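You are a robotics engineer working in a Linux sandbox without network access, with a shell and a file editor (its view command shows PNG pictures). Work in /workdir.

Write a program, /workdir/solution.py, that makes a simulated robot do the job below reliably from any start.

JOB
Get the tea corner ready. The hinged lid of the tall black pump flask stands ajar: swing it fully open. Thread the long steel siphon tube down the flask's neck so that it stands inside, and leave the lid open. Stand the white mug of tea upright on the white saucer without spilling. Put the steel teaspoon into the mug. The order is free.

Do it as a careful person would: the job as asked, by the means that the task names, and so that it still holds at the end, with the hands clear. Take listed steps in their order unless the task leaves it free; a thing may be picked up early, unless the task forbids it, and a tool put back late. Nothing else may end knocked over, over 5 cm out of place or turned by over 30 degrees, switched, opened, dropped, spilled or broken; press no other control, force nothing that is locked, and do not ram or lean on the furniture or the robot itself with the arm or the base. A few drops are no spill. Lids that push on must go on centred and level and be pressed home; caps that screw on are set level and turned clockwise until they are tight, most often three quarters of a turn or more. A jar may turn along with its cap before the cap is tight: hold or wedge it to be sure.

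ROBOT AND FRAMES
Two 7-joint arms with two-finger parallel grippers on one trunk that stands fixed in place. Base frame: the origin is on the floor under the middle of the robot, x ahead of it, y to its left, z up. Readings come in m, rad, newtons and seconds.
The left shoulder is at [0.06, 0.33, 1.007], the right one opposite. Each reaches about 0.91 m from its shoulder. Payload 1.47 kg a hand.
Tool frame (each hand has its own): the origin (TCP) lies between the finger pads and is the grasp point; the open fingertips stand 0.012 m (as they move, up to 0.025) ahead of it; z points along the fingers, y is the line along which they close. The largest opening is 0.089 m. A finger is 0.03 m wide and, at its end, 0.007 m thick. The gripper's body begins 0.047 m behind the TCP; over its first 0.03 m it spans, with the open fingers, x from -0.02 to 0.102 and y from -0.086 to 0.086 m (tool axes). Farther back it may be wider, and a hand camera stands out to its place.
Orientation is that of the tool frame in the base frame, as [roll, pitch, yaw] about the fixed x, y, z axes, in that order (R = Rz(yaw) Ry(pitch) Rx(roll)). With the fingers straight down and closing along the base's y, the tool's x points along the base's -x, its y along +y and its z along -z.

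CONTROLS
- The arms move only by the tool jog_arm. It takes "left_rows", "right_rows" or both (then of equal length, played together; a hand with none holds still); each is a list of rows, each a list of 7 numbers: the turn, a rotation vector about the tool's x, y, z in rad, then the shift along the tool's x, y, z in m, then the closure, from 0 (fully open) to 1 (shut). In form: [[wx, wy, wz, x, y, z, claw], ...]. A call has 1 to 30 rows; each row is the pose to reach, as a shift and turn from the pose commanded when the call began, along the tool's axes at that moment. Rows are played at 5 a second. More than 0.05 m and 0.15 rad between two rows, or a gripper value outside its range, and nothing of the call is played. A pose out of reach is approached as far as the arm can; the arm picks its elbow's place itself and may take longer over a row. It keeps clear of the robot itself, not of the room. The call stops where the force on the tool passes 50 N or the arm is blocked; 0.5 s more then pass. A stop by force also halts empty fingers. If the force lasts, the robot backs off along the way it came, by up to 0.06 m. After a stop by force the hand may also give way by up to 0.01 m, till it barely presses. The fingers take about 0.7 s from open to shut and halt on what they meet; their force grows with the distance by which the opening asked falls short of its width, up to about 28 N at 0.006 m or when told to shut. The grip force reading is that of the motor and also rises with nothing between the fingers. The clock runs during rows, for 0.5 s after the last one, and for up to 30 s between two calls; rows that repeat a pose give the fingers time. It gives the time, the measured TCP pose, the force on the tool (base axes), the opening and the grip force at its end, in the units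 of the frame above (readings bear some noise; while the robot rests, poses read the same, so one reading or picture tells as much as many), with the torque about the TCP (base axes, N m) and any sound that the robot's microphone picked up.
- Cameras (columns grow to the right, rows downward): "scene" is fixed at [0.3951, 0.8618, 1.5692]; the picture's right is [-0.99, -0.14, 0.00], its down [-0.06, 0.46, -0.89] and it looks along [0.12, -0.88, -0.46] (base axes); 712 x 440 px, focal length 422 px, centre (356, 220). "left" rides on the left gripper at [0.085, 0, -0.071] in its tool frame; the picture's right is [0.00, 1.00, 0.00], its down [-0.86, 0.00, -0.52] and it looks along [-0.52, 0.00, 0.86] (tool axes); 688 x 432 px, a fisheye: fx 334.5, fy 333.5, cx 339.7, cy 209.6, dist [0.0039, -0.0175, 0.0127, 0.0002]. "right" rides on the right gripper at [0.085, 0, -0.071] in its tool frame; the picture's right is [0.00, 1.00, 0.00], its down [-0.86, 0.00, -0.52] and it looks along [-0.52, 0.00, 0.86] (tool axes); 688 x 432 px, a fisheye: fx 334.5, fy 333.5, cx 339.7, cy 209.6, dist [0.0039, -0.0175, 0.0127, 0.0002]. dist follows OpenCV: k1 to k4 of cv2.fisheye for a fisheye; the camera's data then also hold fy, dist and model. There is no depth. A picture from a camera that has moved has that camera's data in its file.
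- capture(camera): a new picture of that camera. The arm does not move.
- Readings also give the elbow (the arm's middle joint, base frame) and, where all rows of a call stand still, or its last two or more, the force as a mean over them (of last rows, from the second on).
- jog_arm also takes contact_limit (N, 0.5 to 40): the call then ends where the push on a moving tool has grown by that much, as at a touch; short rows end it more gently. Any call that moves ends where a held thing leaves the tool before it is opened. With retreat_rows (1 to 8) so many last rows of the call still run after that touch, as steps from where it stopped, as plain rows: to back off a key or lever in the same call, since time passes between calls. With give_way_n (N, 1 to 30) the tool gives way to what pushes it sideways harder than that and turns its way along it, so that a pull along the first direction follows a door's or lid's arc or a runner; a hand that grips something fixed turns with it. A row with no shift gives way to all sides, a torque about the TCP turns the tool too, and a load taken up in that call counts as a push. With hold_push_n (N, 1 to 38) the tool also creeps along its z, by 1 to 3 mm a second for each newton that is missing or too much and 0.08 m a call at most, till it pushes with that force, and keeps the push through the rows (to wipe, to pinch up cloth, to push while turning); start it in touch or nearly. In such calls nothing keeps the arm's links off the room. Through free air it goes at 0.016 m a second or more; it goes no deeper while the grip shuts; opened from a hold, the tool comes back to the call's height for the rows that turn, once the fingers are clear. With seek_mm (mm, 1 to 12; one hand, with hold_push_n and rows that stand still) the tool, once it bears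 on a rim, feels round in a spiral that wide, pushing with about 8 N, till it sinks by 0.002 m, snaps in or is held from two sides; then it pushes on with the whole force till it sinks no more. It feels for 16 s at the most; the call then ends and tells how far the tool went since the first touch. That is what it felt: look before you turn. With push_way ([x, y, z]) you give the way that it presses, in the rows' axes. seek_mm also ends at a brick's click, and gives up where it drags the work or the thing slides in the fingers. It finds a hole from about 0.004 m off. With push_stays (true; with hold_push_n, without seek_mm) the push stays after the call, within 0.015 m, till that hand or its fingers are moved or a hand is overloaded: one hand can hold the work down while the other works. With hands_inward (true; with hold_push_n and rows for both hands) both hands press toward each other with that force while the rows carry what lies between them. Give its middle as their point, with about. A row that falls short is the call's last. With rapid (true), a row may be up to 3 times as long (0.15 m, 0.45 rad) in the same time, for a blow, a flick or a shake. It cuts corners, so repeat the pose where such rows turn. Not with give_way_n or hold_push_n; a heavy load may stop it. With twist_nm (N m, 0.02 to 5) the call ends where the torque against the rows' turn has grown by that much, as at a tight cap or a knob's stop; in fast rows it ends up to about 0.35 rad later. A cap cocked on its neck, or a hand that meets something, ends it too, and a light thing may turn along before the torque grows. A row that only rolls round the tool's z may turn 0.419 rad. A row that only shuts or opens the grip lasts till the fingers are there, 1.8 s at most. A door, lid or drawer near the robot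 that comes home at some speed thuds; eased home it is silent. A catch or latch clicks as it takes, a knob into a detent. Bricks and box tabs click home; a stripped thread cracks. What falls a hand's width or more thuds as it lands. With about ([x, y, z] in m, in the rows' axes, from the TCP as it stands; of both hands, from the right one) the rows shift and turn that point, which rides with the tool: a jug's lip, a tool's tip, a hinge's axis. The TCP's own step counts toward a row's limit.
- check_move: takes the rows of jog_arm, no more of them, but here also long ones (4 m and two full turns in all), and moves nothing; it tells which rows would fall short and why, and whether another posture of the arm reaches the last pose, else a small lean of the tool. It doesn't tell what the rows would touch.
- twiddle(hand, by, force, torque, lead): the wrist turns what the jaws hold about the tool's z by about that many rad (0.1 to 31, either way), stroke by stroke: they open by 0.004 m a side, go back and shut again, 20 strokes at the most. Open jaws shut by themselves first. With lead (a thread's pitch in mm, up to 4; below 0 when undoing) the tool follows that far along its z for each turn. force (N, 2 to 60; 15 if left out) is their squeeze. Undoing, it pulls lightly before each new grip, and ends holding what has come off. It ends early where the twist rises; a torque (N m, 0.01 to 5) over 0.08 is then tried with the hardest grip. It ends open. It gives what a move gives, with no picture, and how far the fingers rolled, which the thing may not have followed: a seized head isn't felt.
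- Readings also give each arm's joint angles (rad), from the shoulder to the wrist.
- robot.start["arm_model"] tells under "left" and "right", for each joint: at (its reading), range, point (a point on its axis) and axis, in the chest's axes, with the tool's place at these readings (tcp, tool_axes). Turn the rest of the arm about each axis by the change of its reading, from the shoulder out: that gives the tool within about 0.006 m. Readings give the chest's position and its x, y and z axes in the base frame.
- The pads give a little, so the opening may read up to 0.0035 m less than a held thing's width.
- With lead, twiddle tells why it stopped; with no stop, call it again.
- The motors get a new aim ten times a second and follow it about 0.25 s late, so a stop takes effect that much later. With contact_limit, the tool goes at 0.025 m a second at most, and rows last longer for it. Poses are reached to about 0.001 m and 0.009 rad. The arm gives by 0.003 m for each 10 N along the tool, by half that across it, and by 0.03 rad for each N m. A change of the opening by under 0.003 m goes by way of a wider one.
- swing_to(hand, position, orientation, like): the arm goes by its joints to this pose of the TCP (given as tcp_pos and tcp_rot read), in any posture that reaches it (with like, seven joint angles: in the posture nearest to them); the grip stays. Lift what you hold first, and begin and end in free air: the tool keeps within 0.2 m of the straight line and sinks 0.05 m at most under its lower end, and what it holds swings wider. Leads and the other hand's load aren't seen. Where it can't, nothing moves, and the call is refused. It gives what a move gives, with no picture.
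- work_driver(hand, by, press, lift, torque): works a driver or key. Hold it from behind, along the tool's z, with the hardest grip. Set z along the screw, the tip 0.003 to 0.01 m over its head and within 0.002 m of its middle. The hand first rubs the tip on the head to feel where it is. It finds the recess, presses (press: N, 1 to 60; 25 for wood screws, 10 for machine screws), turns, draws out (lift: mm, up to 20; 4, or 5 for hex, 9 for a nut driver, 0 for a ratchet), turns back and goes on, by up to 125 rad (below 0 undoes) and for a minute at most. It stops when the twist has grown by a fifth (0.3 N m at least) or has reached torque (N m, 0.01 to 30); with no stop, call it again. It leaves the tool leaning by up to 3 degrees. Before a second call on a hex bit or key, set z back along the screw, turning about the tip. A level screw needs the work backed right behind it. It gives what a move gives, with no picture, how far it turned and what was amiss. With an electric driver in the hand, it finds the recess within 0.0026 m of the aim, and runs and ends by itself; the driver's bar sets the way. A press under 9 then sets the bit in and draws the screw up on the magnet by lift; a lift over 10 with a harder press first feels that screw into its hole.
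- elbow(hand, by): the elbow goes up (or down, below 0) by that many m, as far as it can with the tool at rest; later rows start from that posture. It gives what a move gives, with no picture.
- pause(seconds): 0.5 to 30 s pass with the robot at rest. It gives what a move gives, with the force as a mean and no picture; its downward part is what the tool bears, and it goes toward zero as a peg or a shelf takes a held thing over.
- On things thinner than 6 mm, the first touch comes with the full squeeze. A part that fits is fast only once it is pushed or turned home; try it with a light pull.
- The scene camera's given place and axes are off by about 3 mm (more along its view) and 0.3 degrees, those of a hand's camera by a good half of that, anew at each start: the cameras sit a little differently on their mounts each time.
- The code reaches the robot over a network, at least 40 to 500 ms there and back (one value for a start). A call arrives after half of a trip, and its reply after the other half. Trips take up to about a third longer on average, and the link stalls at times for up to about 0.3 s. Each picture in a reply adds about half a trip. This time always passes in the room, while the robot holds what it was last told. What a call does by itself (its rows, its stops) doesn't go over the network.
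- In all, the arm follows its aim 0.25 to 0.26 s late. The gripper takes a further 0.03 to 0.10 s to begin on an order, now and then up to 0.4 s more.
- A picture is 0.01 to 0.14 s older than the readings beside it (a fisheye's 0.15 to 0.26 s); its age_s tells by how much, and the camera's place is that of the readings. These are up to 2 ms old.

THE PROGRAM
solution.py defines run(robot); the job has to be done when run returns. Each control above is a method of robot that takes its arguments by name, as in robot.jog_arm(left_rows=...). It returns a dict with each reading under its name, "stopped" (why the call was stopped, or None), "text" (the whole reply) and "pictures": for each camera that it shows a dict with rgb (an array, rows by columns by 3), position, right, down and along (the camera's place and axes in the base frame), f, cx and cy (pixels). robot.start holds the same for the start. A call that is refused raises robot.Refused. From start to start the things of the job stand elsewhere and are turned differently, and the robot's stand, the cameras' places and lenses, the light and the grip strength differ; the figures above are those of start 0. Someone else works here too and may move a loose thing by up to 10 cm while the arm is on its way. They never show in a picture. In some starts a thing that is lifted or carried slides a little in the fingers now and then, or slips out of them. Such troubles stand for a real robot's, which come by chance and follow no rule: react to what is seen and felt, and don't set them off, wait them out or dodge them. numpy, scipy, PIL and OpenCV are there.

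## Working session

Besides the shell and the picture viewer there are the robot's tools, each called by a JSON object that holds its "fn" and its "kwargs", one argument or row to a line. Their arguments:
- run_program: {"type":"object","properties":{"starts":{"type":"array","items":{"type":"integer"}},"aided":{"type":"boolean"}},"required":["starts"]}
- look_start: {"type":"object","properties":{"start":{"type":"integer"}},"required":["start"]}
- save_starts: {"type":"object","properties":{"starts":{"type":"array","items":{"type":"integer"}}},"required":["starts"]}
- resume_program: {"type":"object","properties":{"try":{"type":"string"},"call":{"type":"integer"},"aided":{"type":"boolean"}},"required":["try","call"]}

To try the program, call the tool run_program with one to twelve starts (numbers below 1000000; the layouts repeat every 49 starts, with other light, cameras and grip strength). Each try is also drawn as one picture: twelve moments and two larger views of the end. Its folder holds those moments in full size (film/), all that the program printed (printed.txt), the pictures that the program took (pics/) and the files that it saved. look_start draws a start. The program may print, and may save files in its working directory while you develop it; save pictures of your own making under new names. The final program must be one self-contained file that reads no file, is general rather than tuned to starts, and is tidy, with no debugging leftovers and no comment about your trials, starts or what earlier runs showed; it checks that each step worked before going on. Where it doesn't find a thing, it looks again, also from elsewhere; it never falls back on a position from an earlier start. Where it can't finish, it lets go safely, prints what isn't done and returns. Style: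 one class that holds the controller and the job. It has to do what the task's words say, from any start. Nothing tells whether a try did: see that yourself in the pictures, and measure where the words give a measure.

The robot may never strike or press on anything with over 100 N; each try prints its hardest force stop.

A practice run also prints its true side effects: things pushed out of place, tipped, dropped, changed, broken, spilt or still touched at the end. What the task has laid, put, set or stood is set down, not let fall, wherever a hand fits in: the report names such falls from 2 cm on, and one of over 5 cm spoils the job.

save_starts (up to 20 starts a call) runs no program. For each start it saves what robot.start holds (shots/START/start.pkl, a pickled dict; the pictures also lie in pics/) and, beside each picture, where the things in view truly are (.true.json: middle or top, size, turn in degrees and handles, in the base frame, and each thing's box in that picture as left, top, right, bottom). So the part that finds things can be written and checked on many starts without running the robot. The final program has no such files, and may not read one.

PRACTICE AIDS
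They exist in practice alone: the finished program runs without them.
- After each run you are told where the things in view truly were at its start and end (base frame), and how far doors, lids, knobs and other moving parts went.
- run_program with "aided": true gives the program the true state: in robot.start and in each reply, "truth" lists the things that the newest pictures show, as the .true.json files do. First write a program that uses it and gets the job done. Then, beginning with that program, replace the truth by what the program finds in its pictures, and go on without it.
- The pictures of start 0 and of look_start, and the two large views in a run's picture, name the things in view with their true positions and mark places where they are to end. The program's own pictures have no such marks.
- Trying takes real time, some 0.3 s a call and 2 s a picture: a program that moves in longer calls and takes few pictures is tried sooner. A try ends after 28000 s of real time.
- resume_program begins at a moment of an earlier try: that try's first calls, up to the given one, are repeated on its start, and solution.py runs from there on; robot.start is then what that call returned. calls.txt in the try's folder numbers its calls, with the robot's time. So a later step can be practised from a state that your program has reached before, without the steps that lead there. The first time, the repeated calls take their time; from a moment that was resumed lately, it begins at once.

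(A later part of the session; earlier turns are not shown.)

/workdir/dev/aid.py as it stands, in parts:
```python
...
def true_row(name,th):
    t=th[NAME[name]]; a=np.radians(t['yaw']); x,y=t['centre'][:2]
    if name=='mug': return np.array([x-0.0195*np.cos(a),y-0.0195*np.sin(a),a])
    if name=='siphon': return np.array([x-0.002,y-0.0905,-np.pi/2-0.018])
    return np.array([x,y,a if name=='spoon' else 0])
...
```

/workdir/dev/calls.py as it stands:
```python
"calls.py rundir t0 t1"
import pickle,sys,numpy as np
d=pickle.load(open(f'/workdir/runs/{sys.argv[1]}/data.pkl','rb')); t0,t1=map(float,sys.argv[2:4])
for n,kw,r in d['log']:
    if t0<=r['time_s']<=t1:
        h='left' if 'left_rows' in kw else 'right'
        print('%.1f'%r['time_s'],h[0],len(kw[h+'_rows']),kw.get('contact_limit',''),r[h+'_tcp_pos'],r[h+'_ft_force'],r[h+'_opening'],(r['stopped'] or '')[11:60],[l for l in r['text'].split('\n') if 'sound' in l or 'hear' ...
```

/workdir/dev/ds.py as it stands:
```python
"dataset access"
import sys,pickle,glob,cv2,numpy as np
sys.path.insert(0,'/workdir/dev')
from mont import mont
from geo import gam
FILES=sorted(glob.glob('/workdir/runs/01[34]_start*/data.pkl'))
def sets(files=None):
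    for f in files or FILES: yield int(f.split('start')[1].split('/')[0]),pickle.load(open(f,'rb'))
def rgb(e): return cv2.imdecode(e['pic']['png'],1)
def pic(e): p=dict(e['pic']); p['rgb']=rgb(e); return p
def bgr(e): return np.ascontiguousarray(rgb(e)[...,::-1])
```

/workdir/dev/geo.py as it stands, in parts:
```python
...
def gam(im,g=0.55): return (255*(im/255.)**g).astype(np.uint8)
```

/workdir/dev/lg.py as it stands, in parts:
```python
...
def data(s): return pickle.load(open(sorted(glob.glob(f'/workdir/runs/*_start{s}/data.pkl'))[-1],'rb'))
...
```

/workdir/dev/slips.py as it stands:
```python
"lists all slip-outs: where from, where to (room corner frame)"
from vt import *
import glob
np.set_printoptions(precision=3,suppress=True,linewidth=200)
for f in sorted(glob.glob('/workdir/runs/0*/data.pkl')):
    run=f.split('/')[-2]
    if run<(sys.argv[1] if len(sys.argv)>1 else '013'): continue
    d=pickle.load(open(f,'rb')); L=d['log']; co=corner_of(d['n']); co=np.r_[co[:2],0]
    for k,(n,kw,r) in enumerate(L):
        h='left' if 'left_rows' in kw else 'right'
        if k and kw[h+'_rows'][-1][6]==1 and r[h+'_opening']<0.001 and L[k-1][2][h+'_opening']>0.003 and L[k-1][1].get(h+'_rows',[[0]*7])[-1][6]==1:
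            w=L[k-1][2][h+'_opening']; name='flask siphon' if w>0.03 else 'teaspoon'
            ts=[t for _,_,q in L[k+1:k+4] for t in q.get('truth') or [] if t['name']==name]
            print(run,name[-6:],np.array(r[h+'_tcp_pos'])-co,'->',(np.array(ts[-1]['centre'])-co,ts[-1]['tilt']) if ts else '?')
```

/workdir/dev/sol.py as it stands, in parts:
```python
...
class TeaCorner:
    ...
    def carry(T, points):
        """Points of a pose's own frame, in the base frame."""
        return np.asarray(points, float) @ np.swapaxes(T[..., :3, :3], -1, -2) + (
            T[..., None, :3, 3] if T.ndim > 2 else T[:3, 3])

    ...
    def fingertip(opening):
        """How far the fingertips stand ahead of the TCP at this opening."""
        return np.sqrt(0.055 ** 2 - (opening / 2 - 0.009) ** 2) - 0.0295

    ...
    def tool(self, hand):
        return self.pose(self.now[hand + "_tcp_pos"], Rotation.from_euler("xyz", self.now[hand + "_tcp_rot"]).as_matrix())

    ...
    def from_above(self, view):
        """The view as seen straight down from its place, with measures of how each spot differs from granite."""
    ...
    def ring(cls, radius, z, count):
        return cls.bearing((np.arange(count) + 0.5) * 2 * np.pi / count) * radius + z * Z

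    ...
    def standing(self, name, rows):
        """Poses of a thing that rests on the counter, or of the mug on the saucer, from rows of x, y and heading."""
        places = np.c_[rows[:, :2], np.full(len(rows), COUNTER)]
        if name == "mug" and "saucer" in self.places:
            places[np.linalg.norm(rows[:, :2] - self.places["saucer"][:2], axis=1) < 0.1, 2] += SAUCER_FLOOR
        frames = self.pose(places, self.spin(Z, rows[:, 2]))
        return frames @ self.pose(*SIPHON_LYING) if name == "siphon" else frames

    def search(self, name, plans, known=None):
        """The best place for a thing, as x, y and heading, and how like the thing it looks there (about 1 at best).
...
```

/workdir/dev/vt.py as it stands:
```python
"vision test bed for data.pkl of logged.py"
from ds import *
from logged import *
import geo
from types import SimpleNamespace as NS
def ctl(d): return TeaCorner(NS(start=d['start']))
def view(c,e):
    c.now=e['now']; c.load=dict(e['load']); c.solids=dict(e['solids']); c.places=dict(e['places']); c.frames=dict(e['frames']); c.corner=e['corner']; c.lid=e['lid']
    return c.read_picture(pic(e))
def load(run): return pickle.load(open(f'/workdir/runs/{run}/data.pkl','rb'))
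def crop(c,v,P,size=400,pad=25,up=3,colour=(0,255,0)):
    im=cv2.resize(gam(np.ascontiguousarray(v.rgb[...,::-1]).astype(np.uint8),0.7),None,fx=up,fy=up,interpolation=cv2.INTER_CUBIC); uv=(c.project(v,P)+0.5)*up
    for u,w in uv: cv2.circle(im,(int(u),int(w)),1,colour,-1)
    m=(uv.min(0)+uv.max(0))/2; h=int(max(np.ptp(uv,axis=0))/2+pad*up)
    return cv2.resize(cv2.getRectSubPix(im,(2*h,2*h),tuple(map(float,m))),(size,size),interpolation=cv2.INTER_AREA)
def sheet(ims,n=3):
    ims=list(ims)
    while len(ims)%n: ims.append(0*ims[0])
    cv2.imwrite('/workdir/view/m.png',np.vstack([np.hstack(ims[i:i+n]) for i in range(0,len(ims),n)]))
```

{"fn": "run_program", "kwargs": {
  "starts": [370,371,372,373,374,375,376,377],
  "aided": true
}}

```text
start 370: the program ran to its end; ended at 336 s after 156 calls; force stops 0; side effects: none; picture: runs/023_start370/film.png
truly, at the start (base frame, m): far flask lid middle [0.704, -0.291, 1.243], turned to 34.3 degrees (shut 0.0, open 95.0); flask siphon middle [0.468, -0.097, 0.915], turned 148.0 degrees; flask top [0.709, -0.285, 0.949], turned 138.0 degrees; mug middle [0.64, 0.233, 0.945], turned 44.0 degrees; saucer middle [0.467, 0.222, 0.911], turned -171.0 degrees; teaspoon middle [0.559, 0.054, 0.907], turned -7.0 degrees; pump flask middle [0.718, -0.275, 1.046], turned 138.0 degrees
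truly, at the end (base frame, m): far flask lid middle [0.645, -0.355, 1.263], turned to 95.0 degrees (shut 0.0, open 95.0); flask siphon middle [0.468, -0.11, 0.915], turned 153.0 degrees; flask top [0.709, -0.285, 0.949], turned 137.0 degrees; mug middle [0.478, 0.235, 0.952], turned 45.0 degrees; saucer middle [0.467, 0.222, 0.911], turned -171.0 degrees; teaspoon middle [0.472, 0.204, 0.976], turned 95.0 degrees
truly, parts that move: far flask lid turns from 0 (shut) to 95 (open) degrees: 34.3 at the start, 34.3 to 95 on the way, 95 at the end; soap bottle flip cap turns from 0 (shut) to 160 (open) degrees: 152 at the start, 152 to 152 on the way, 152 at the end; far window handle turns from 0 (shut) to 90 (open) degrees: 0 at the start, 0 to 0 on the way, 0 at the end; far flask pump slides from 0 (shut) to 22 (open) mm: -0 at the start, -0 to -0 on the way, -0 at the end; tap spout turns from 0 (shut) to 115 (open) degrees: 0 at the start, 0 to 0 on the way, 0 at the end; tap lever turns from 0 (shut) to 45 (open) degrees: -0 at the start, -0 to -0 on the way, -0 at the end
Trouble: the siphon slipped out of the fingers.
Trouble: the spoon slipped out of the fingers.
The tea corner is ready.

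start 371: the program ran to its end; ended at 321 s after 137 calls; force stops 0; side effects: none; picture: runs/023_start371/film.png
truly, at the start (base frame, m): far flask lid middle [0.556, -0.223, 1.243], turned to 34.3 degrees (shut 0.0, open 95.0); flask siphon middle [0.368, -0.097, 0.915], turned 148.0 degrees; mug middle [0.521, 0.237, 0.945], turned 84.0 degrees; saucer middle [0.376, 0.2, 0.911], turned -87.0 degrees; teaspoon middle [0.44, 0.07, 0.907], turned 0.0 degrees; pump flask middle [0.57, -0.239, 1.046], turned 41.0 degrees; far flask pump middle [0.538, -0.202, 1.251], slid to -0.0 (shut 0.0, open 0.022); bottle cap middle [0.626, 0.064, 1.187], turned -140.0 degrees; soap bottle flip cap middle [0.705, 0.204, 1.106], turned to 152.0 degrees (shut 0.0, open 160.0); bottle cap middle [0.703, 0.138, 1.187], turned -132.0 degrees; tap spout middle [0.701, 0.546, 1.162], turned to 0.0 degrees (shut 0.0, open 115.0); water bottle middle [0.626, 0.064, 1.045], turned -140.0 degrees
truly, at the end (base frame, m): far flask lid middle [0.499, -0.157, 1.263], turned to 95.0 degrees (shut 0.0, open 95.0); flask siphon middle [0.554, -0.227, 1.074], turned -51.0 degrees; mug middle [0.38, 0.218, 0.952], turned 84.0 degrees; saucer middle [0.376, 0.2, 0.911], turned -87.0 degrees; teaspoon middle [0.381, 0.18, 0.974], turned 121.0 degrees; far flask pump middle [0.487, -0.141, 1.243], slid to -0.0 (shut 0.0, open 0.022)
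truly, parts that move: far flask lid turns from 0 (shut) to 95 (open) degrees: 34.3 at the start, 34.3 to 95 on the way, 95 at the end; far flask pump slides from 0 (shut) to 22 (open) mm: -0 at the start, -0 to -0 on the way, -0 at the end; soap bottle flip cap turns from 0 (shut) to 160 (open) degrees: 152 at the start, 152 to 152 on the way, 152 at the end; tap spout turns from 0 (shut) to 115 (open) degrees: 0 at the start, 0 to 0 on the way, 0 at the end; tap lever turns from 0 (shut) to 45 (open) degrees: -0 at the start, -0 to -0 on the way, -0 at the end; far window handle turns from 0 (shut) to 90 (open) degrees: 0 at the start, 0 to 0 on the way, 0 at the end
Trouble: the spoon slipped out of the fingers.
The tea corner is ready.

start 372: the program ran to its end; ended at 414 s after 157 calls; force stops 0; side effects: none; picture: runs/023_start372/film.png
truly, at the start (base frame, m): far flask lid middle [0.64, -0.263, 1.243], turned to 34.3 degrees (shut 0.0, open 95.0); flask siphon middle [0.468, -0.097, 0.915], turned 148.0 degrees; mug middle [0.65, 0.209, 0.945], turned 90.0 degrees; saucer middle [0.475, 0.216, 0.911], turned -2.0 degrees; teaspoon middle [0.552, 0.086, 0.907], turned -178.0 degrees; pump flask middle [0.653, -0.246, 1.046], turned 144.0 degrees
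truly, at the end (base frame, m): far flask lid middle [0.589, -0.333, 1.263], turned to 95.0 degrees (shut 0.0, open 95.0); flask siphon middle [0.644, -0.251, 1.074], turned 125.0 degrees; flask top [0.645, -0.257, 0.949], turned 143.0 degrees; mug middle [0.474, 0.234, 0.952], turned 91.0 degrees; saucer middle [0.475, 0.216, 0.911], turned -2.0 degrees; teaspoon middle [0.456, 0.211, 0.975], turned 8.0 degrees
truly, parts that move: far flask lid turns from 0 (shut) to 95 (open) degrees: 34.3 at the start, 34.3 to 95 on the way, 95 at the end; soap bottle flip cap turns from 0 (shut) to 160 (open) degrees: 152 at the start, 152 to 152 on the way, 152 at the end; far flask pump slides from 0 (shut) to 22 (open) mm: -0 at the start, -0 to -0 on the way, -0 at the end; far window handle turns from 0 (shut) to 90 (open) degrees: 0 at the start, 0 to 0 on the way, 0 at the end; tap lever turns from 0 (shut) to 45 (open) degrees: -0 at the start, -0 to -0 on the way, -0 at the end; tap spout turns from 0 (shut) to 115 (open) degrees: 0 at the start, 0 to 0 on the way, 0 at the end
Trouble: the spoon slipped out of the fingers.
The tea corner is ready.

start 373: the program ran to its end; ended at 398 s after 160 calls; force stops 0; side effects: none; picture: runs/023_start373/film.png
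truly, at the start (base frame, m): far flask lid middle [0.72, -0.232, 1.243], turned to 34.3 degrees (shut 0.0, open 95.0); flask siphon middle [0.518, -0.147, 0.915], turned 148.0 degrees; mug middle [0.719, 0.166, 0.945], turned -109.0 degrees; saucer middle [0.541, 0.154, 0.911], turned -169.0 degrees; teaspoon middle [0.415, 0.107, 0.907], turned -90.0 degrees; far flask pump middle [0.699, -0.214, 1.251], slid to -0.0 (shut 0.0, open 0.022)
truly, at the end (base frame, m): far flask lid middle [0.655, -0.176, 1.263], turned to 94.6 degrees (shut 0.0, open 95.0); flask siphon middle [0.726, -0.235, 1.074], turned -127.0 degrees; mug middle [0.528, 0.142, 0.952], turned -132.0 degrees; saucer middle [0.541, 0.154, 0.911], turned -169.0 degrees; teaspoon middle [0.472, 0.04, 0.907], turned -87.0 degrees
truly, parts that move: far flask lid turns from 0 (shut) to 95 (open) degrees: 34.3 at the start, 34.3 to 94.6 on the way, 94.6 at the end; far flask pump slides from 0 (shut) to 22 (open) mm: -0 at the start, -0 to -0 on the way, -0 at the end; soap bottle flip cap turns from 0 (shut) to 160 (open) degrees: 152 at the start, 152 to 152 on the way, 152 at the end; tap lever turns from 0 (shut) to 45 (open) degrees: -0 at the start, -0 to -0 on the way, -0 at the end; far window handle turns from 0 (shut) to 90 (open) degrees: 0 at the start, 0 to 0 on the way, 0 at the end; tap spout turns from 0 (shut) to 115 (open) degrees: 0 at the start, 0 to 0 on the way, 0 at the end
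Trouble: the fingers missed the spoon.
Trouble: no safe way found to the spoon.
Trouble: no safe way found to the spoon.
Trouble: no safe way found to the spoon.
Not done: the spoon is not seen in the mug.

start 374: the program ran to its end; ended at 490 s after 204 calls; force stops 0; side effects: teaspoon was dropped, not set down; picture: runs/023_start374/film.png
truly, at the start (base frame, m): far flask lid middle [0.721, -0.193, 1.243], turned to 34.3 degrees (shut 0.0, open 95.0); flask siphon middle [0.518, -0.097, 0.915], turned 148.0 degrees; mug middle [0.702, 0.226, 0.945], turned 92.0 degrees; saucer middle [0.514, 0.22, 0.911], turned 83.0 degrees; teaspoon middle [0.45, 0.001, 0.907], turned -106.0 degrees; far flask pump middle [0.709, -0.169, 1.251], slid to -0.0 (shut 0.0, open 0.022)
truly, at the end (base frame, m): far flask lid middle [0.683, -0.114, 1.263], turned to 95.0 degrees (shut 0.0, open 95.0); flask siphon middle [0.728, -0.198, 1.074], turned -127.0 degrees; mug middle [0.515, 0.244, 0.952], turned 92.0 degrees; saucer middle [0.514, 0.22, 0.911], turned 83.0 degrees; teaspoon middle [0.178, 0.062, 0.053], turned 139.0 degrees
truly, parts that move: far flask lid turns from 0 (shut) to 95 (open) degrees: 34.3 at the start, 34.3 to 95 on the way, 95 at the end; far flask pump slides from 0 (shut) to 22 (open) mm: -0 at the start, -0 to -0 on the way, -0 at the end; soap bottle flip cap turns from 0 (shut) to 160 (open) degrees: 152 at the start, 152 to 152 on the way, 152 at the end; tap lever turns from 0 (shut) to 45 (open) degrees: -0 at the start, -0 to -0 on the way, -0 at the end; tap spout turns from 0 (shut) to 115 (open) degrees: 0 at the start, 0 to 0 on the way, 0 at the end; far window handle turns from 0 (shut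) to 90 (open) degrees: 0 at the start, 0 to 0 on the way, 0 at the end
Trouble: the spoon slipped out of the fingers.
Trouble: the spoon slipped out of the fingers.
Trouble: the spoon is nowhere to be seen.
Trouble: the spoon is nowhere to be seen.
Not done: the spoon is not seen in the mug.

start 375: the program ran to its end; ended at 320 s after 135 calls; force stops 0; side effects: none; picture: runs/023_start375/film.png
truly, at the start (base frame, m): far flask lid middle [0.708, -0.241, 1.243], turned to 34.3 degrees (shut 0.0, open 95.0); flask siphon middle [0.418, -0.097, 0.915], turned 148.0 degrees; mug middle [0.6, 0.209, 0.945], turned 90.0 degrees; saucer middle [0.432, 0.206, 0.911], turned 95.0 degrees; teaspoon middle [0.388, 0.051, 0.907], turned 177.0 degrees; pump flask middle [0.71, -0.262, 1.046], turned 4.0 degrees; far flask pump middle [0.706, -0.214, 1.251], slid to -0.0 (shut 0.0, open 0.022); bottle cap middle [0.676, 0.064, 1.187], turned -140.0 degrees
truly, at the end (base frame, m): far flask lid middle [0.702, -0.155, 1.263], turned to 95.0 degrees (shut 0.0, open 95.0); flask siphon middle [0.703, -0.251, 1.074], turned -116.0 degrees; mug middle [0.43, 0.227, 0.952], turned 90.0 degrees; saucer middle [0.432, 0.206, 0.911], turned 95.0 degrees; teaspoon middle [0.439, 0.191, 0.974], turned 106.0 degrees
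truly, parts that move: far flask lid turns from 0 (shut) to 95 (open) degrees: 34.3 at the start, 34.3 to 95 on the way, 95 at the end; far flask pump slides from 0 (shut) to 22 (open) mm: -0 at the start, -0 to -0 on the way, -0 at the end; soap bottle flip cap turns from 0 (shut) to 160 (open) degrees: 152 at the start, 152 to 152 on the way, 152 at the end; tap spout turns from 0 (shut) to 115 (open) degrees: 0 at the start, 0 to 0 on the way, 0 at the end; tap lever turns from 0 (shut) to 45 (open) degrees: -0 at the start, -0 to -0 on the way, -0 at the end; far window handle turns from 0 (shut) to 90 (open) degrees: 0 at the start, 0 to 0 on the way, 0 at the end
The tea corner is ready.

start 376: the program ran to its end; ended at 318 s after 133 calls; force stops 0; side effects: none; picture: runs/023_start376/film.png
truly, at the start (base frame, m): far flask lid middle [0.689, -0.099, 1.243], turned to 34.3 degrees (shut 0.0, open 95.0); flask siphon middle [0.468, -0.097, 0.915], turned 148.0 degrees; mug middle [0.65, 0.209, 0.945], turned 90.0 degrees; saucer middle [0.454, 0.2, 0.911], turned 170.0 degrees; teaspoon middle [0.416, -0.089, 0.907], turned 93.0 degrees; pump flask middle [0.668, -0.101, 1.046], turned -85.0 degrees
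truly, at the end (base frame, m): far flask lid middle [0.776, -0.093, 1.263], turned to 95.0 degrees (shut 0.0, open 95.0); flask siphon middle [0.688, -0.099, 1.074], turned 177.0 degrees; mug middle [0.453, 0.216, 0.952], turned 89.0 degrees; saucer middle [0.454, 0.2, 0.911], turned 170.0 degrees; teaspoon middle [0.473, 0.199, 0.976], turned -155.0 degrees
truly, parts that move: far flask lid turns from 0 (shut) to 95 (open) degrees: 34.3 at the start, 34.3 to 95 on the way, 95 at the end; soap bottle flip cap turns from 0 (shut) to 160 (open) degrees: 152 at the start, 152 to 152 on the way, 152 at the end; far flask pump slides from 0 (shut) to 22 (open) mm: -0 at the start, -0 to -0 on the way, -0 at the end; far window handle turns from 0 (shut) to 90 (open) degrees: 0 at the start, 0 to 0 on the way, 0 at the end; tap lever turns from 0 (shut) to 45 (open) degrees: -0 at the start, -0 to -0 on the way, -0 at the end; tap spout turns from 0 (shut) to 115 (open) degrees: 0 at the start, 0 to 0 on the way, 0 at the end
The tea corner is ready.

start 377: the program ran to its end; ended at 342 s after 144 calls; force stops 0; side effects: none; picture: runs/023_start377/film.png
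truly, at the start (base frame, m): far flask lid middle [0.653, -0.26, 1.243], turned to 34.3 degrees (shut 0.0, open 95.0); flask siphon middle [0.368, -0.097, 0.915], turned 148.0 degrees; mug middle [0.52, 0.212, 0.945], turned -89.0 degrees; saucer middle [0.331, 0.21, 0.911], turned -143.0 degrees; teaspoon middle [0.452, 0.047, 0.907], turned -179.0 degrees; pump flask middle [0.669, -0.247, 1.046], turned 128.0 degrees; bottle cap middle [0.626, 0.064, 1.187], turned -140.0 degrees; soap bottle flip cap middle [0.705, 0.204, 1.106], turned to 152.0 degrees (shut 0.0, open 160.0); bottle cap middle [0.703, 0.138, 1.187], turned -132.0 degrees; tap spout middle [0.701, 0.546, 1.162], turned to 0.0 degrees (shut 0.0, open 115.0); water bottle middle [0.626, 0.064, 1.045], turned -140.0 degrees
truly, at the end (base frame, m): far flask lid middle [0.585, -0.313, 1.263], turned to 95.0 degrees (shut 0.0, open 95.0); flask siphon middle [0.665, -0.254, 1.074], turned 162.0 degrees; mug middle [0.331, 0.188, 0.952], turned -90.0 degrees; saucer middle [0.331, 0.21, 0.911], turned -143.0 degrees; teaspoon middle [0.339, 0.228, 0.976], turned -123.0 degrees; pump flask middle [0.669, -0.247, 1.046], turned 128.0 degrees
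truly, parts that move: far flask lid turns from 0 (shut) to 95 (open) degrees: 34.3 at the start, 34.3 to 95 on the way, 95 at the end; soap bottle flip cap turns from 0 (shut) to 160 (open) degrees: 152 at the start, 152 to 152 on the way, 152 at the end; tap spout turns from 0 (shut) to 115 (open) degrees: 0 at the start, 0 to 0 on the way, 0 at the end; tap lever turns from 0 (shut) to 45 (open) degrees: -0 at the start, -0 to -0 on the way, -0 at the end; far window handle turns from 0 (shut) to 90 (open) degrees: 0 at the start, 0 to 0 on the way, 0 at the end; far flask pump slides from 0 (shut) to 22 (open) mm: -0 at the start, -0 to -0 on the way, -0 at the end
Trouble: the spoon has been moved.
The tea corner is ready.
```

```bash
cd /workdir; dev/lg 023_start370 | sed -n '/hold/,/== thread/p' | head -12; echo; dev/lg 023_start373 | sed -n '/== place_mug/,/== place_spoon/p' | head -22; echo; dev/lg 023_start374 | sed -n '/== place_mug/,/nowhere/p' | head -24; dev/py dev/slips.py 023
```

```text
 108 38 hold right siphon 0.0461
 112 40 !! Trouble: the siphon slipped out of the fingers.
 117 44 #16 find_flask<siphon_is_in flask 1 [0.4 -2.8 -0 -1] lid 94 score 2.11
 123 47 #18 find_flask<siphon_is_in flask 2 [1.4 -1.8 -0 -0] lid 95 score 1.89
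 128 49 #19 covered True
 128 49 == thread_siphon True
 167 65 hold left mug 0.0778
 180 77 #27 check<place_mug saucer 1 [-0.6 1.7 0] like 0.91 gap 0.51 vis 0.49
 183 78 ease place_mug left short 0.032 [0.4, -0.6, -4.6]
 190 83 #29 find<mug saucer 1 [-1.3 1.8 0] like 1.38 gap 0.88 
 192 86 #31 find<mug mug 1 [1.1 1.0 1] like 1.17  
 196 88 #32 find<mug mug 2 [1.5 3.2 -0] like 0.94 gap 10.37 

 302 111 == place_mug True
 306 114 #38 find<place_spoon mug 1 [0.5 0.8 -0] like 0.97  
 309 117 #40 find<place_spoon spoon 1 [-0.2 -5.2 1] like 0.72 gap 0.31 
 316 120 #41 check<take<pick_spoon spoon 1 [-0.7 -10.4 2] like 0.80 gap 0.29 vis 0.92
 320 122 #42 check<take<pick_spoon spoon 1 [-1.2 -13.3 1] like 0.75 gap 0.21 vis 0.88
 323 123 ease take<pick_spoon<place_spoon left short 0.002 [-0.8, 0.6, 0.6]
 328 126 !! Trouble: the fingers missed the spoon.
 331 130 #44 find<place_spoon mug 1 [-3.1 -1.1 0] like 1.04  
 335 133 #46 find<place_spoon spoon 1 [-1.2 -1.8 -1] like 0.78 gap 0.09 
 343 135 #47 find<place_spoon spoon 2 [0.1 -0.2 1] like 0.78 gap 0.32 
 343 135 !! Trouble: no safe way found to the spoon.
 351 138 #49 find<place_spoon mug 1 [-3.0 -1.9 4] like 0.94  
 356 141 #51 find<place_spoon spoon 1 [-1.3 2.6 1] like 0.90 gap 0.33 
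 356 141 !! Trouble: no safe way found to the spoon.
 363 144 #53 find<place_spoon mug 1 [-2.3 1.9 1] like 0.88 gap 0.45 
 367 147 #55 find<place_spoon spoon 1 [-0.4 1.8 1] like 0.93 gap 0.31 
 367 147 !! Trouble: no safe way found to the spoon.
 367 147 == place_spoon False
 379 155 == place_mug True
 387 158 #62 find_flask<lid flask 1 [0.3 0.9 -0 -1] lid 94 score 2.05
 387 158 == swing_lid True
 398 160 == <lambda> True

 229 93 == place_mug True
 232 96 #36 find<place_spoon mug 1 [-0.8 3.8 -2] like 1.13  
 236 99 #38 find<place_spoon spoon 1 [0.2 -2.3 -2] like 0.83 gap 0.33 
 242 102 #39 check<take<pick_spoon spoon 1 [0.2 -3.2 -1] like 0.76 gap 0.37 vis 1.00
 247 104 #40 check<take<pick_spoon spoon 1 [0.1 -4.1 -0] like 0.69 gap 0.34 vis 1.00
 250 105 ease take<pick_spoon<place_spoon left short 0.003 [-0.3, -0.4, 0.9]
 251 106 hold left spoon 0.009
 254 108 !! Trouble: the spoon slipped out of the fingers.
 259 112 #42 find<spoon_is_in mug 1 [2.5 0.2 1] like 0.86 gap 0.40 
 263 114 #43 tea 0.000
 266 117 #45 find<place_spoon mug 1 [3.2 3.3 2] like 0.85 gap 0.29 
 270 120 #47 find<place_spoon spoon 1 [2.9 5.0 -0] like 0.84 gap 0.22 
 277 123 #48 check<take<pick_spoon spoon 1 [0.4 -2.3 -0] like 0.73 gap 0.44 vis 1.00
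 281 125 #49 check<take<pick_spoon spoon 1 [-0.1 -1.9 -2] like 0.59 gap 0.31 vis 1.00
 284 126 ease take<pick_spoon<place_spoon left short 0.002 [0.1, -1.2, 0.9]
 286 127 hold left spoon 0.0094
 293 131 !! Trouble: the spoon slipped out of the fingers.
 298 135 #52 find<spoon_is_in mug 1 [4.0 -1.1 1] like 0.97 gap 0.50 
 301 137 #53 tea 0.000
 303 140 #55 find<place_spoon mug 1 [1.9 -2.3 -1] like 0.93  
 308 143 #57 find<place_spoon spoon 1 [415.3 -133.9 -5] like 0.28 gap 0.02 
 314 145 #58 find<place_spoon spoon 1 [541.4 -9.4 37] like 0.37 gap 0.03 
 319 147 #59 find<place_spoon spoon 1 [518.1 -186.8 40] like 0.25 gap 0.00 
 324 149 #60 find<place_spoon spoon 1 [501.6 -159.3 82] like 0.30 gap 0.01 
023_start370 siphon [0.118 0.258 1.016] -> (array([0.118, 0.36 , 0.915]), 84)
023_start370 aspoon [0.16  0.559 1.066] -> (array([0.207, 0.586, 0.907]), 13)
023_start371 aspoon [0.129 0.649 1.027] -> (array([0.131, 0.65 , 0.974]), 62)
023_start374 aspoon [0.064 0.511 0.946] -> (array([0.022, 0.484, 0.907]), 5)
023_start374 aspoon [0.055 0.501 0.965] -> (array([-0.222,  0.532,  0.053]), 18)
```

```bash
cd /workdir; dev/py dev/calls.py 023_start374 247 296; dev/py dev/calls.py 023_start373 316 329; dev/py dev/calls.py 023_start370 165 186 | tail -8; cat > /tmp/w1.py <<'E'
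from vt import *
ims=[]
d=load('023_start370'); c=ctl(d); e=d['data'][19]; v=view(c,e); neck=c.carry(c.frames['flask'],NECK*Z); print(v.position-neck)
ims.append(crop(c,v,neck+c.ring(.022,0,24),size=330,pad=60)); ims.append(cv2.resize(gam(bgr(e),0.8),(520,330))[:,95:425])
d=load('023_start373'); c=ctl(d)
for i in (40,41,42):
    e=d['data'][i]; v=view(c,e); row=c.search('spoon',[c.from_above(v)],c.places['spoon'] if i>40 else None)[0]
    ims.append(crop(c,v,c.carry(c.standing('spoon',row[None])[0],np.array([(-.07,0,0),(.07,0,0.008),(-.046,0,0)])),size=330,pad=30))
ims.append(cv2.resize(gam(bgr(d['data'][55]),0.8),(520,330))[:,95:425])
sheet(ims,3)
E
dev/py /tmp/w1.py
```

```text
249.7 l 6 4 [0.4633, 0.0416, 0.9246] [-0.3, -0.4, 0.9] 0.0356 row 6 (left hand): the force on the tool changed  
251.2 l 2  [0.4634, 0.0416, 0.9252] [0.4, -0.3, 1.2] 0.009  
252.5 l 3  [0.4641, 0.0415, 0.9456] [0.3, -0.4, -0.3] 0.0 row 3 (left hand): the held thing left the tool;  
253.7 l 2  [0.4641, 0.0414, 0.9457] [0.7, -0.6, -0.8] 0.0099  
257.7 l 12  [0.54, 0.2683, 1.146] [-0.5, -0.3, -0.1] 0.0099  
259.2 l 2  [0.5405, 0.2684, 1.1457] [0.2, -0.6, 0.2] 0.0885  
262.8 l 5  [0.5289, 0.1598, 1.1158] [0.0, 0.9, -0.8] 0.0885  
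265.6 l 5  [0.5491, 0.2488, 1.1223] [-0.5, -0.1, -0.2] 0.0885  
270.2 l 9  [0.4641, -0.0246, 1.0197] [0.2, 0.2, -0.5] 0.0885  
275.2 l 2  [0.4644, -0.0241, 1.0199] [-0.4, -0.6, -0.3] 0.0366  
277.1 l 5  [0.4438, 0.0614, 1.0002] [-1.0, -0.3, -0.9] 0.0366  
281.4 l 14 4 [0.4417, 0.0538, 0.9446] [-0.2, 0.0, 0.5] 0.0366  
284.3 l 6 4 [0.4419, 0.0533, 0.9246] [0.1, -1.2, 0.9] 0.0366 row 6 (left hand): the force on the tool changed  
285.7 l 2  [0.441, 0.0535, 0.9252] [-1.0, -0.2, 1.5] 0.0094  
286.9 l 3  [0.4415, 0.0535, 0.9494] [-0.4, 0.1, -0.3] 0.0094  
291.5 l 21  [0.4551, 0.031, 0.9647] [0.2, 0.8, -0.3] 0.0 row 15 (left hand): the held thing left the tool; ['heard: thud']
292.7 l 2  [0.4548, 0.0307, 0.9646] [-0.2, 0.0, -0.4] 0.01  
320.0 l 14 4 [0.4134, 0.1426, 0.9461] [-0.9, 0.1, -0.4] 0.0356  
322.9 l 6 4 [0.4125, 0.1396, 0.9247] [-0.8, 0.6, 0.6] 0.0356 row 6 (left hand): the force on the tool changed  
324.3 l 2  [0.4126, 0.1396, 0.9247] [0.1, -0.2, -0.3] 0.0001  
325.7 l 2  [0.4126, 0.1396, 0.9247] [-0.2, -0.3, 0.0] 0.036  
327.6 l 6  [0.414, 0.1482, 1.0005] [-0.2, 0.6, 0.6] 0.036  
174.3 l 3  [0.5496, 0.2209, 0.9938] [-0.4, 0.9, -4.4] 0.0763  
175.6 l 3  [0.5305, 0.2215, 0.9942] [0.4, 0.0, -4.2] 0.0763  
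177.0 l 3  [0.5105, 0.2214, 0.9935] [-0.6, 0.1, -3.5] 0.0763  
178.2 l 3  [0.4921, 0.2218, 0.9933] [-0.6, -0.6, -4.7] 0.0763  
179.2 l 2  [0.4786, 0.2224, 0.9938] [-0.6, 0.0, -3.1] 0.0763  
180.2 l 2  [0.4654, 0.222, 0.9942] [-1.1, -1.1, -3.4] 0.0763  
183.0 l 17 3 [0.4659, 0.2235, 0.9789] [0.4, -0.6, -4.6] 0.076 row 8 (left hand): the force on the tool changed  
184.2 l 2  [0.466, 0.2234, 0.9793] [0.7, -0.6, 0.5] 0.0887  
[-0.126  0.172  0.199]
```

View /workdir/view/m.png

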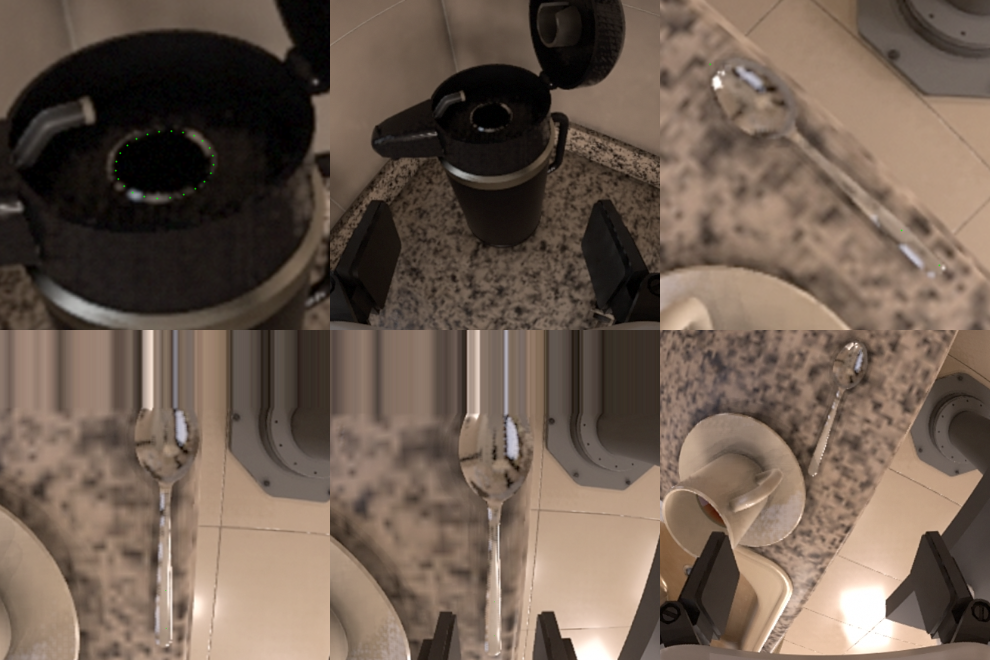

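```bash
cd /workdir
cat > dev/grips.py <<'E'
"spoon grips and how they fared"
from vt import *
import glob
np.set_printoptions(precision=3,suppress=True,linewidth=200)
for f in sorted(glob.glob('/workdir/runs/0*/data.pkl')):
    run=f.split('/')[-2]
    if run<(sys.argv[1] if len(sys.argv)>1 else '018'): continue
    d=pickle.load(open(f,'rb')); L=d['log']; c=ctl(d)
    for k,(n,kw,r) in enumerate(L):
        h='left' if 'left_rows' in kw else 'right'
        if k and kw[h+'_rows'][-1][6]==1 and L[k-1][1].get(h+'_rows',[[1]*7])[-1][6]<1 and 0.002<r[h+'_opening']<0.02 and r[h+'_tcp_pos'][2]<0.94:
            th={t['name']:t for t in r.get('truth') or []}
            if 'teaspoon' not in th: continue
            c.now=r; T=np.linalg.inv(c.standing('spoon',true_row('spoon',th)[None])[0])@c.tool(h); tip=c.carry(T,c.fingertip(r[h+'_opening'])*Z)
            if np.linalg.norm(tip[:2])>0.08: continue
            ws=[]; end='ok'
            for _,kw2,q in L[k+1:]:
                if h+'_rows' not in kw2: continue
                if kw2[h+'_rows'][-1][6]<1: break
                ws.append(q[h+'_opening'])
                if q[h+'_opening']<0.001: c.now=q; end='SLIP fingers %.0f deg off vertical'%np.degrees(np.arccos(-c.tool(h)[2,2])); break
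            print(run[1:3]+run[9:],'along %.0f z %.1f slant %.2f'%(1000*tip[0],1000*tip[2],np.arcsin(T[0,2])),'w',np.round(1000*np.array([r[h+'_opening']]+ws)).astype(int),end)
E
dev/py dev/grips.py
```

```text
18343 along -48 z 0.2 slant 0.00 w [9 9 8 8 0] SLIP fingers 73 deg off vertical
18344 along -43 z 3.9 slant 0.00 w [4 4 4 3 3] ok
18346 along -44 z -0.1 slant -0.00 w [4 4 4 4] ok
18347 along -42 z -0.4 slant 0.00 w [9 9 9 9 9] ok
18348 along -30 z 0.2 slant -0.00 w [9 9 9 9 9] ok
18349 along -41 z -0.2 slant -0.00 w [9 9 9 2] ok
18351 along -44 z -0.2 slant -0.00 w [9 9 9 9] ok
18352 along -47 z 2.6 slant -0.20 w [8 8 8 8 8] ok
20402 along -44 z -0.0 slant -0.00 w [9 9 9 9 9 9] ok
21354 along -40 z -0.1 slant -0.00 w [9 9 9 0] SLIP fingers 49 deg off vertical
21354 along -45 z 1.9 slant -0.00 w [4 4 4 4 4] ok
21355 along -39 z 2.5 slant -0.20 w [8 8 8 8 8 8] ok
21356 along -34 z -0.2 slant 0.00 w [9 0] SLIP fingers 0 deg off vertical
21356 along -34 z -0.1 slant 0.00 w [9 9 9 9 9] ok
21357 along -42 z 0.2 slant -0.00 w [9 9 9 9 9 9] ok
21358 along -43 z 2.6 slant -0.20 w [8 8 8 8 8 8] ok
21359 along -47 z -0.3 slant 0.00 w [9 9 9 9 9 9] ok
21360 along -45 z -0.2 slant -0.00 w [9 9 9 9 9 9] ok
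21361 along -44 z -0.0 slant 0.00 w [9 9 4 4 4 4 4] ok
22362 along -41 z 2.7 slant -0.20 w [8 8 8 8 8 8] ok
22363 along -40 z 5.7 slant 0.40 w [9 9 0] SLIP fingers 27 deg off vertical
22363 along -44 z -0.2 slant 0.00 w [9 9 9 9 9 9 4] ok
22364 along -41 z 0.2 slant 0.00 w [3 3 3 3 3] ok
22365 along -37 z -0.2 slant 0.00 w [9 9 0] SLIP fingers 13 deg off vertical
22365 along -41 z 0.3 slant 0.00 w [9 0] SLIP fingers 0 deg off vertical
22365 along -49 z -0.3 slant -0.00 w [9 9 9 9 9 9] ok
22366 along -42 z -0.5 slant 0.00 w [9 9 9 9 9 9] ok
22367 along -46 z 0.2 slant -0.00 w [4 4 4 4 4 4] ok
22368 along -49 z -0.0 slant -0.00 w [9 9 9 9 9] ok
22369 along -49 z 2.9 slant 0.00 w [4 4 4 4 4 4] ok
23370 along -49 z 0.1 slant -0.00 w [9 9 9 0] SLIP fingers 73 deg off vertical
23370 along -44 z 3.4 slant -0.01 w [4 4 4 4 4 4] ok
23371 along -45 z -0.1 slant -0.00 w [9 9 9 9 9 0] SLIP fingers 66 deg off vertical
23372 along -46 z -0.0 slant -0.00 w [9 2] ok
23372 along -42 z -0.3 slant 0.00 w [3 3 3 3 3 3] ok
23374 along -43 z -0.1 slant 0.00 w [9 0] SLIP fingers 0 deg off vertical
23374 along -43 z -0.1 slant 0.00 w [9 9 0] SLIP fingers 22 deg off vertical
23375 along -41 z 0.1 slant -0.00 w [9 9 9 9 9 9] ok
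23376 along -40 z 0.1 slant 0.00 w [9 9 9 3 3 3] ok
23377 along -54 z 2.7 slant -0.20 w [8 8 8 8 8 8] ok
```

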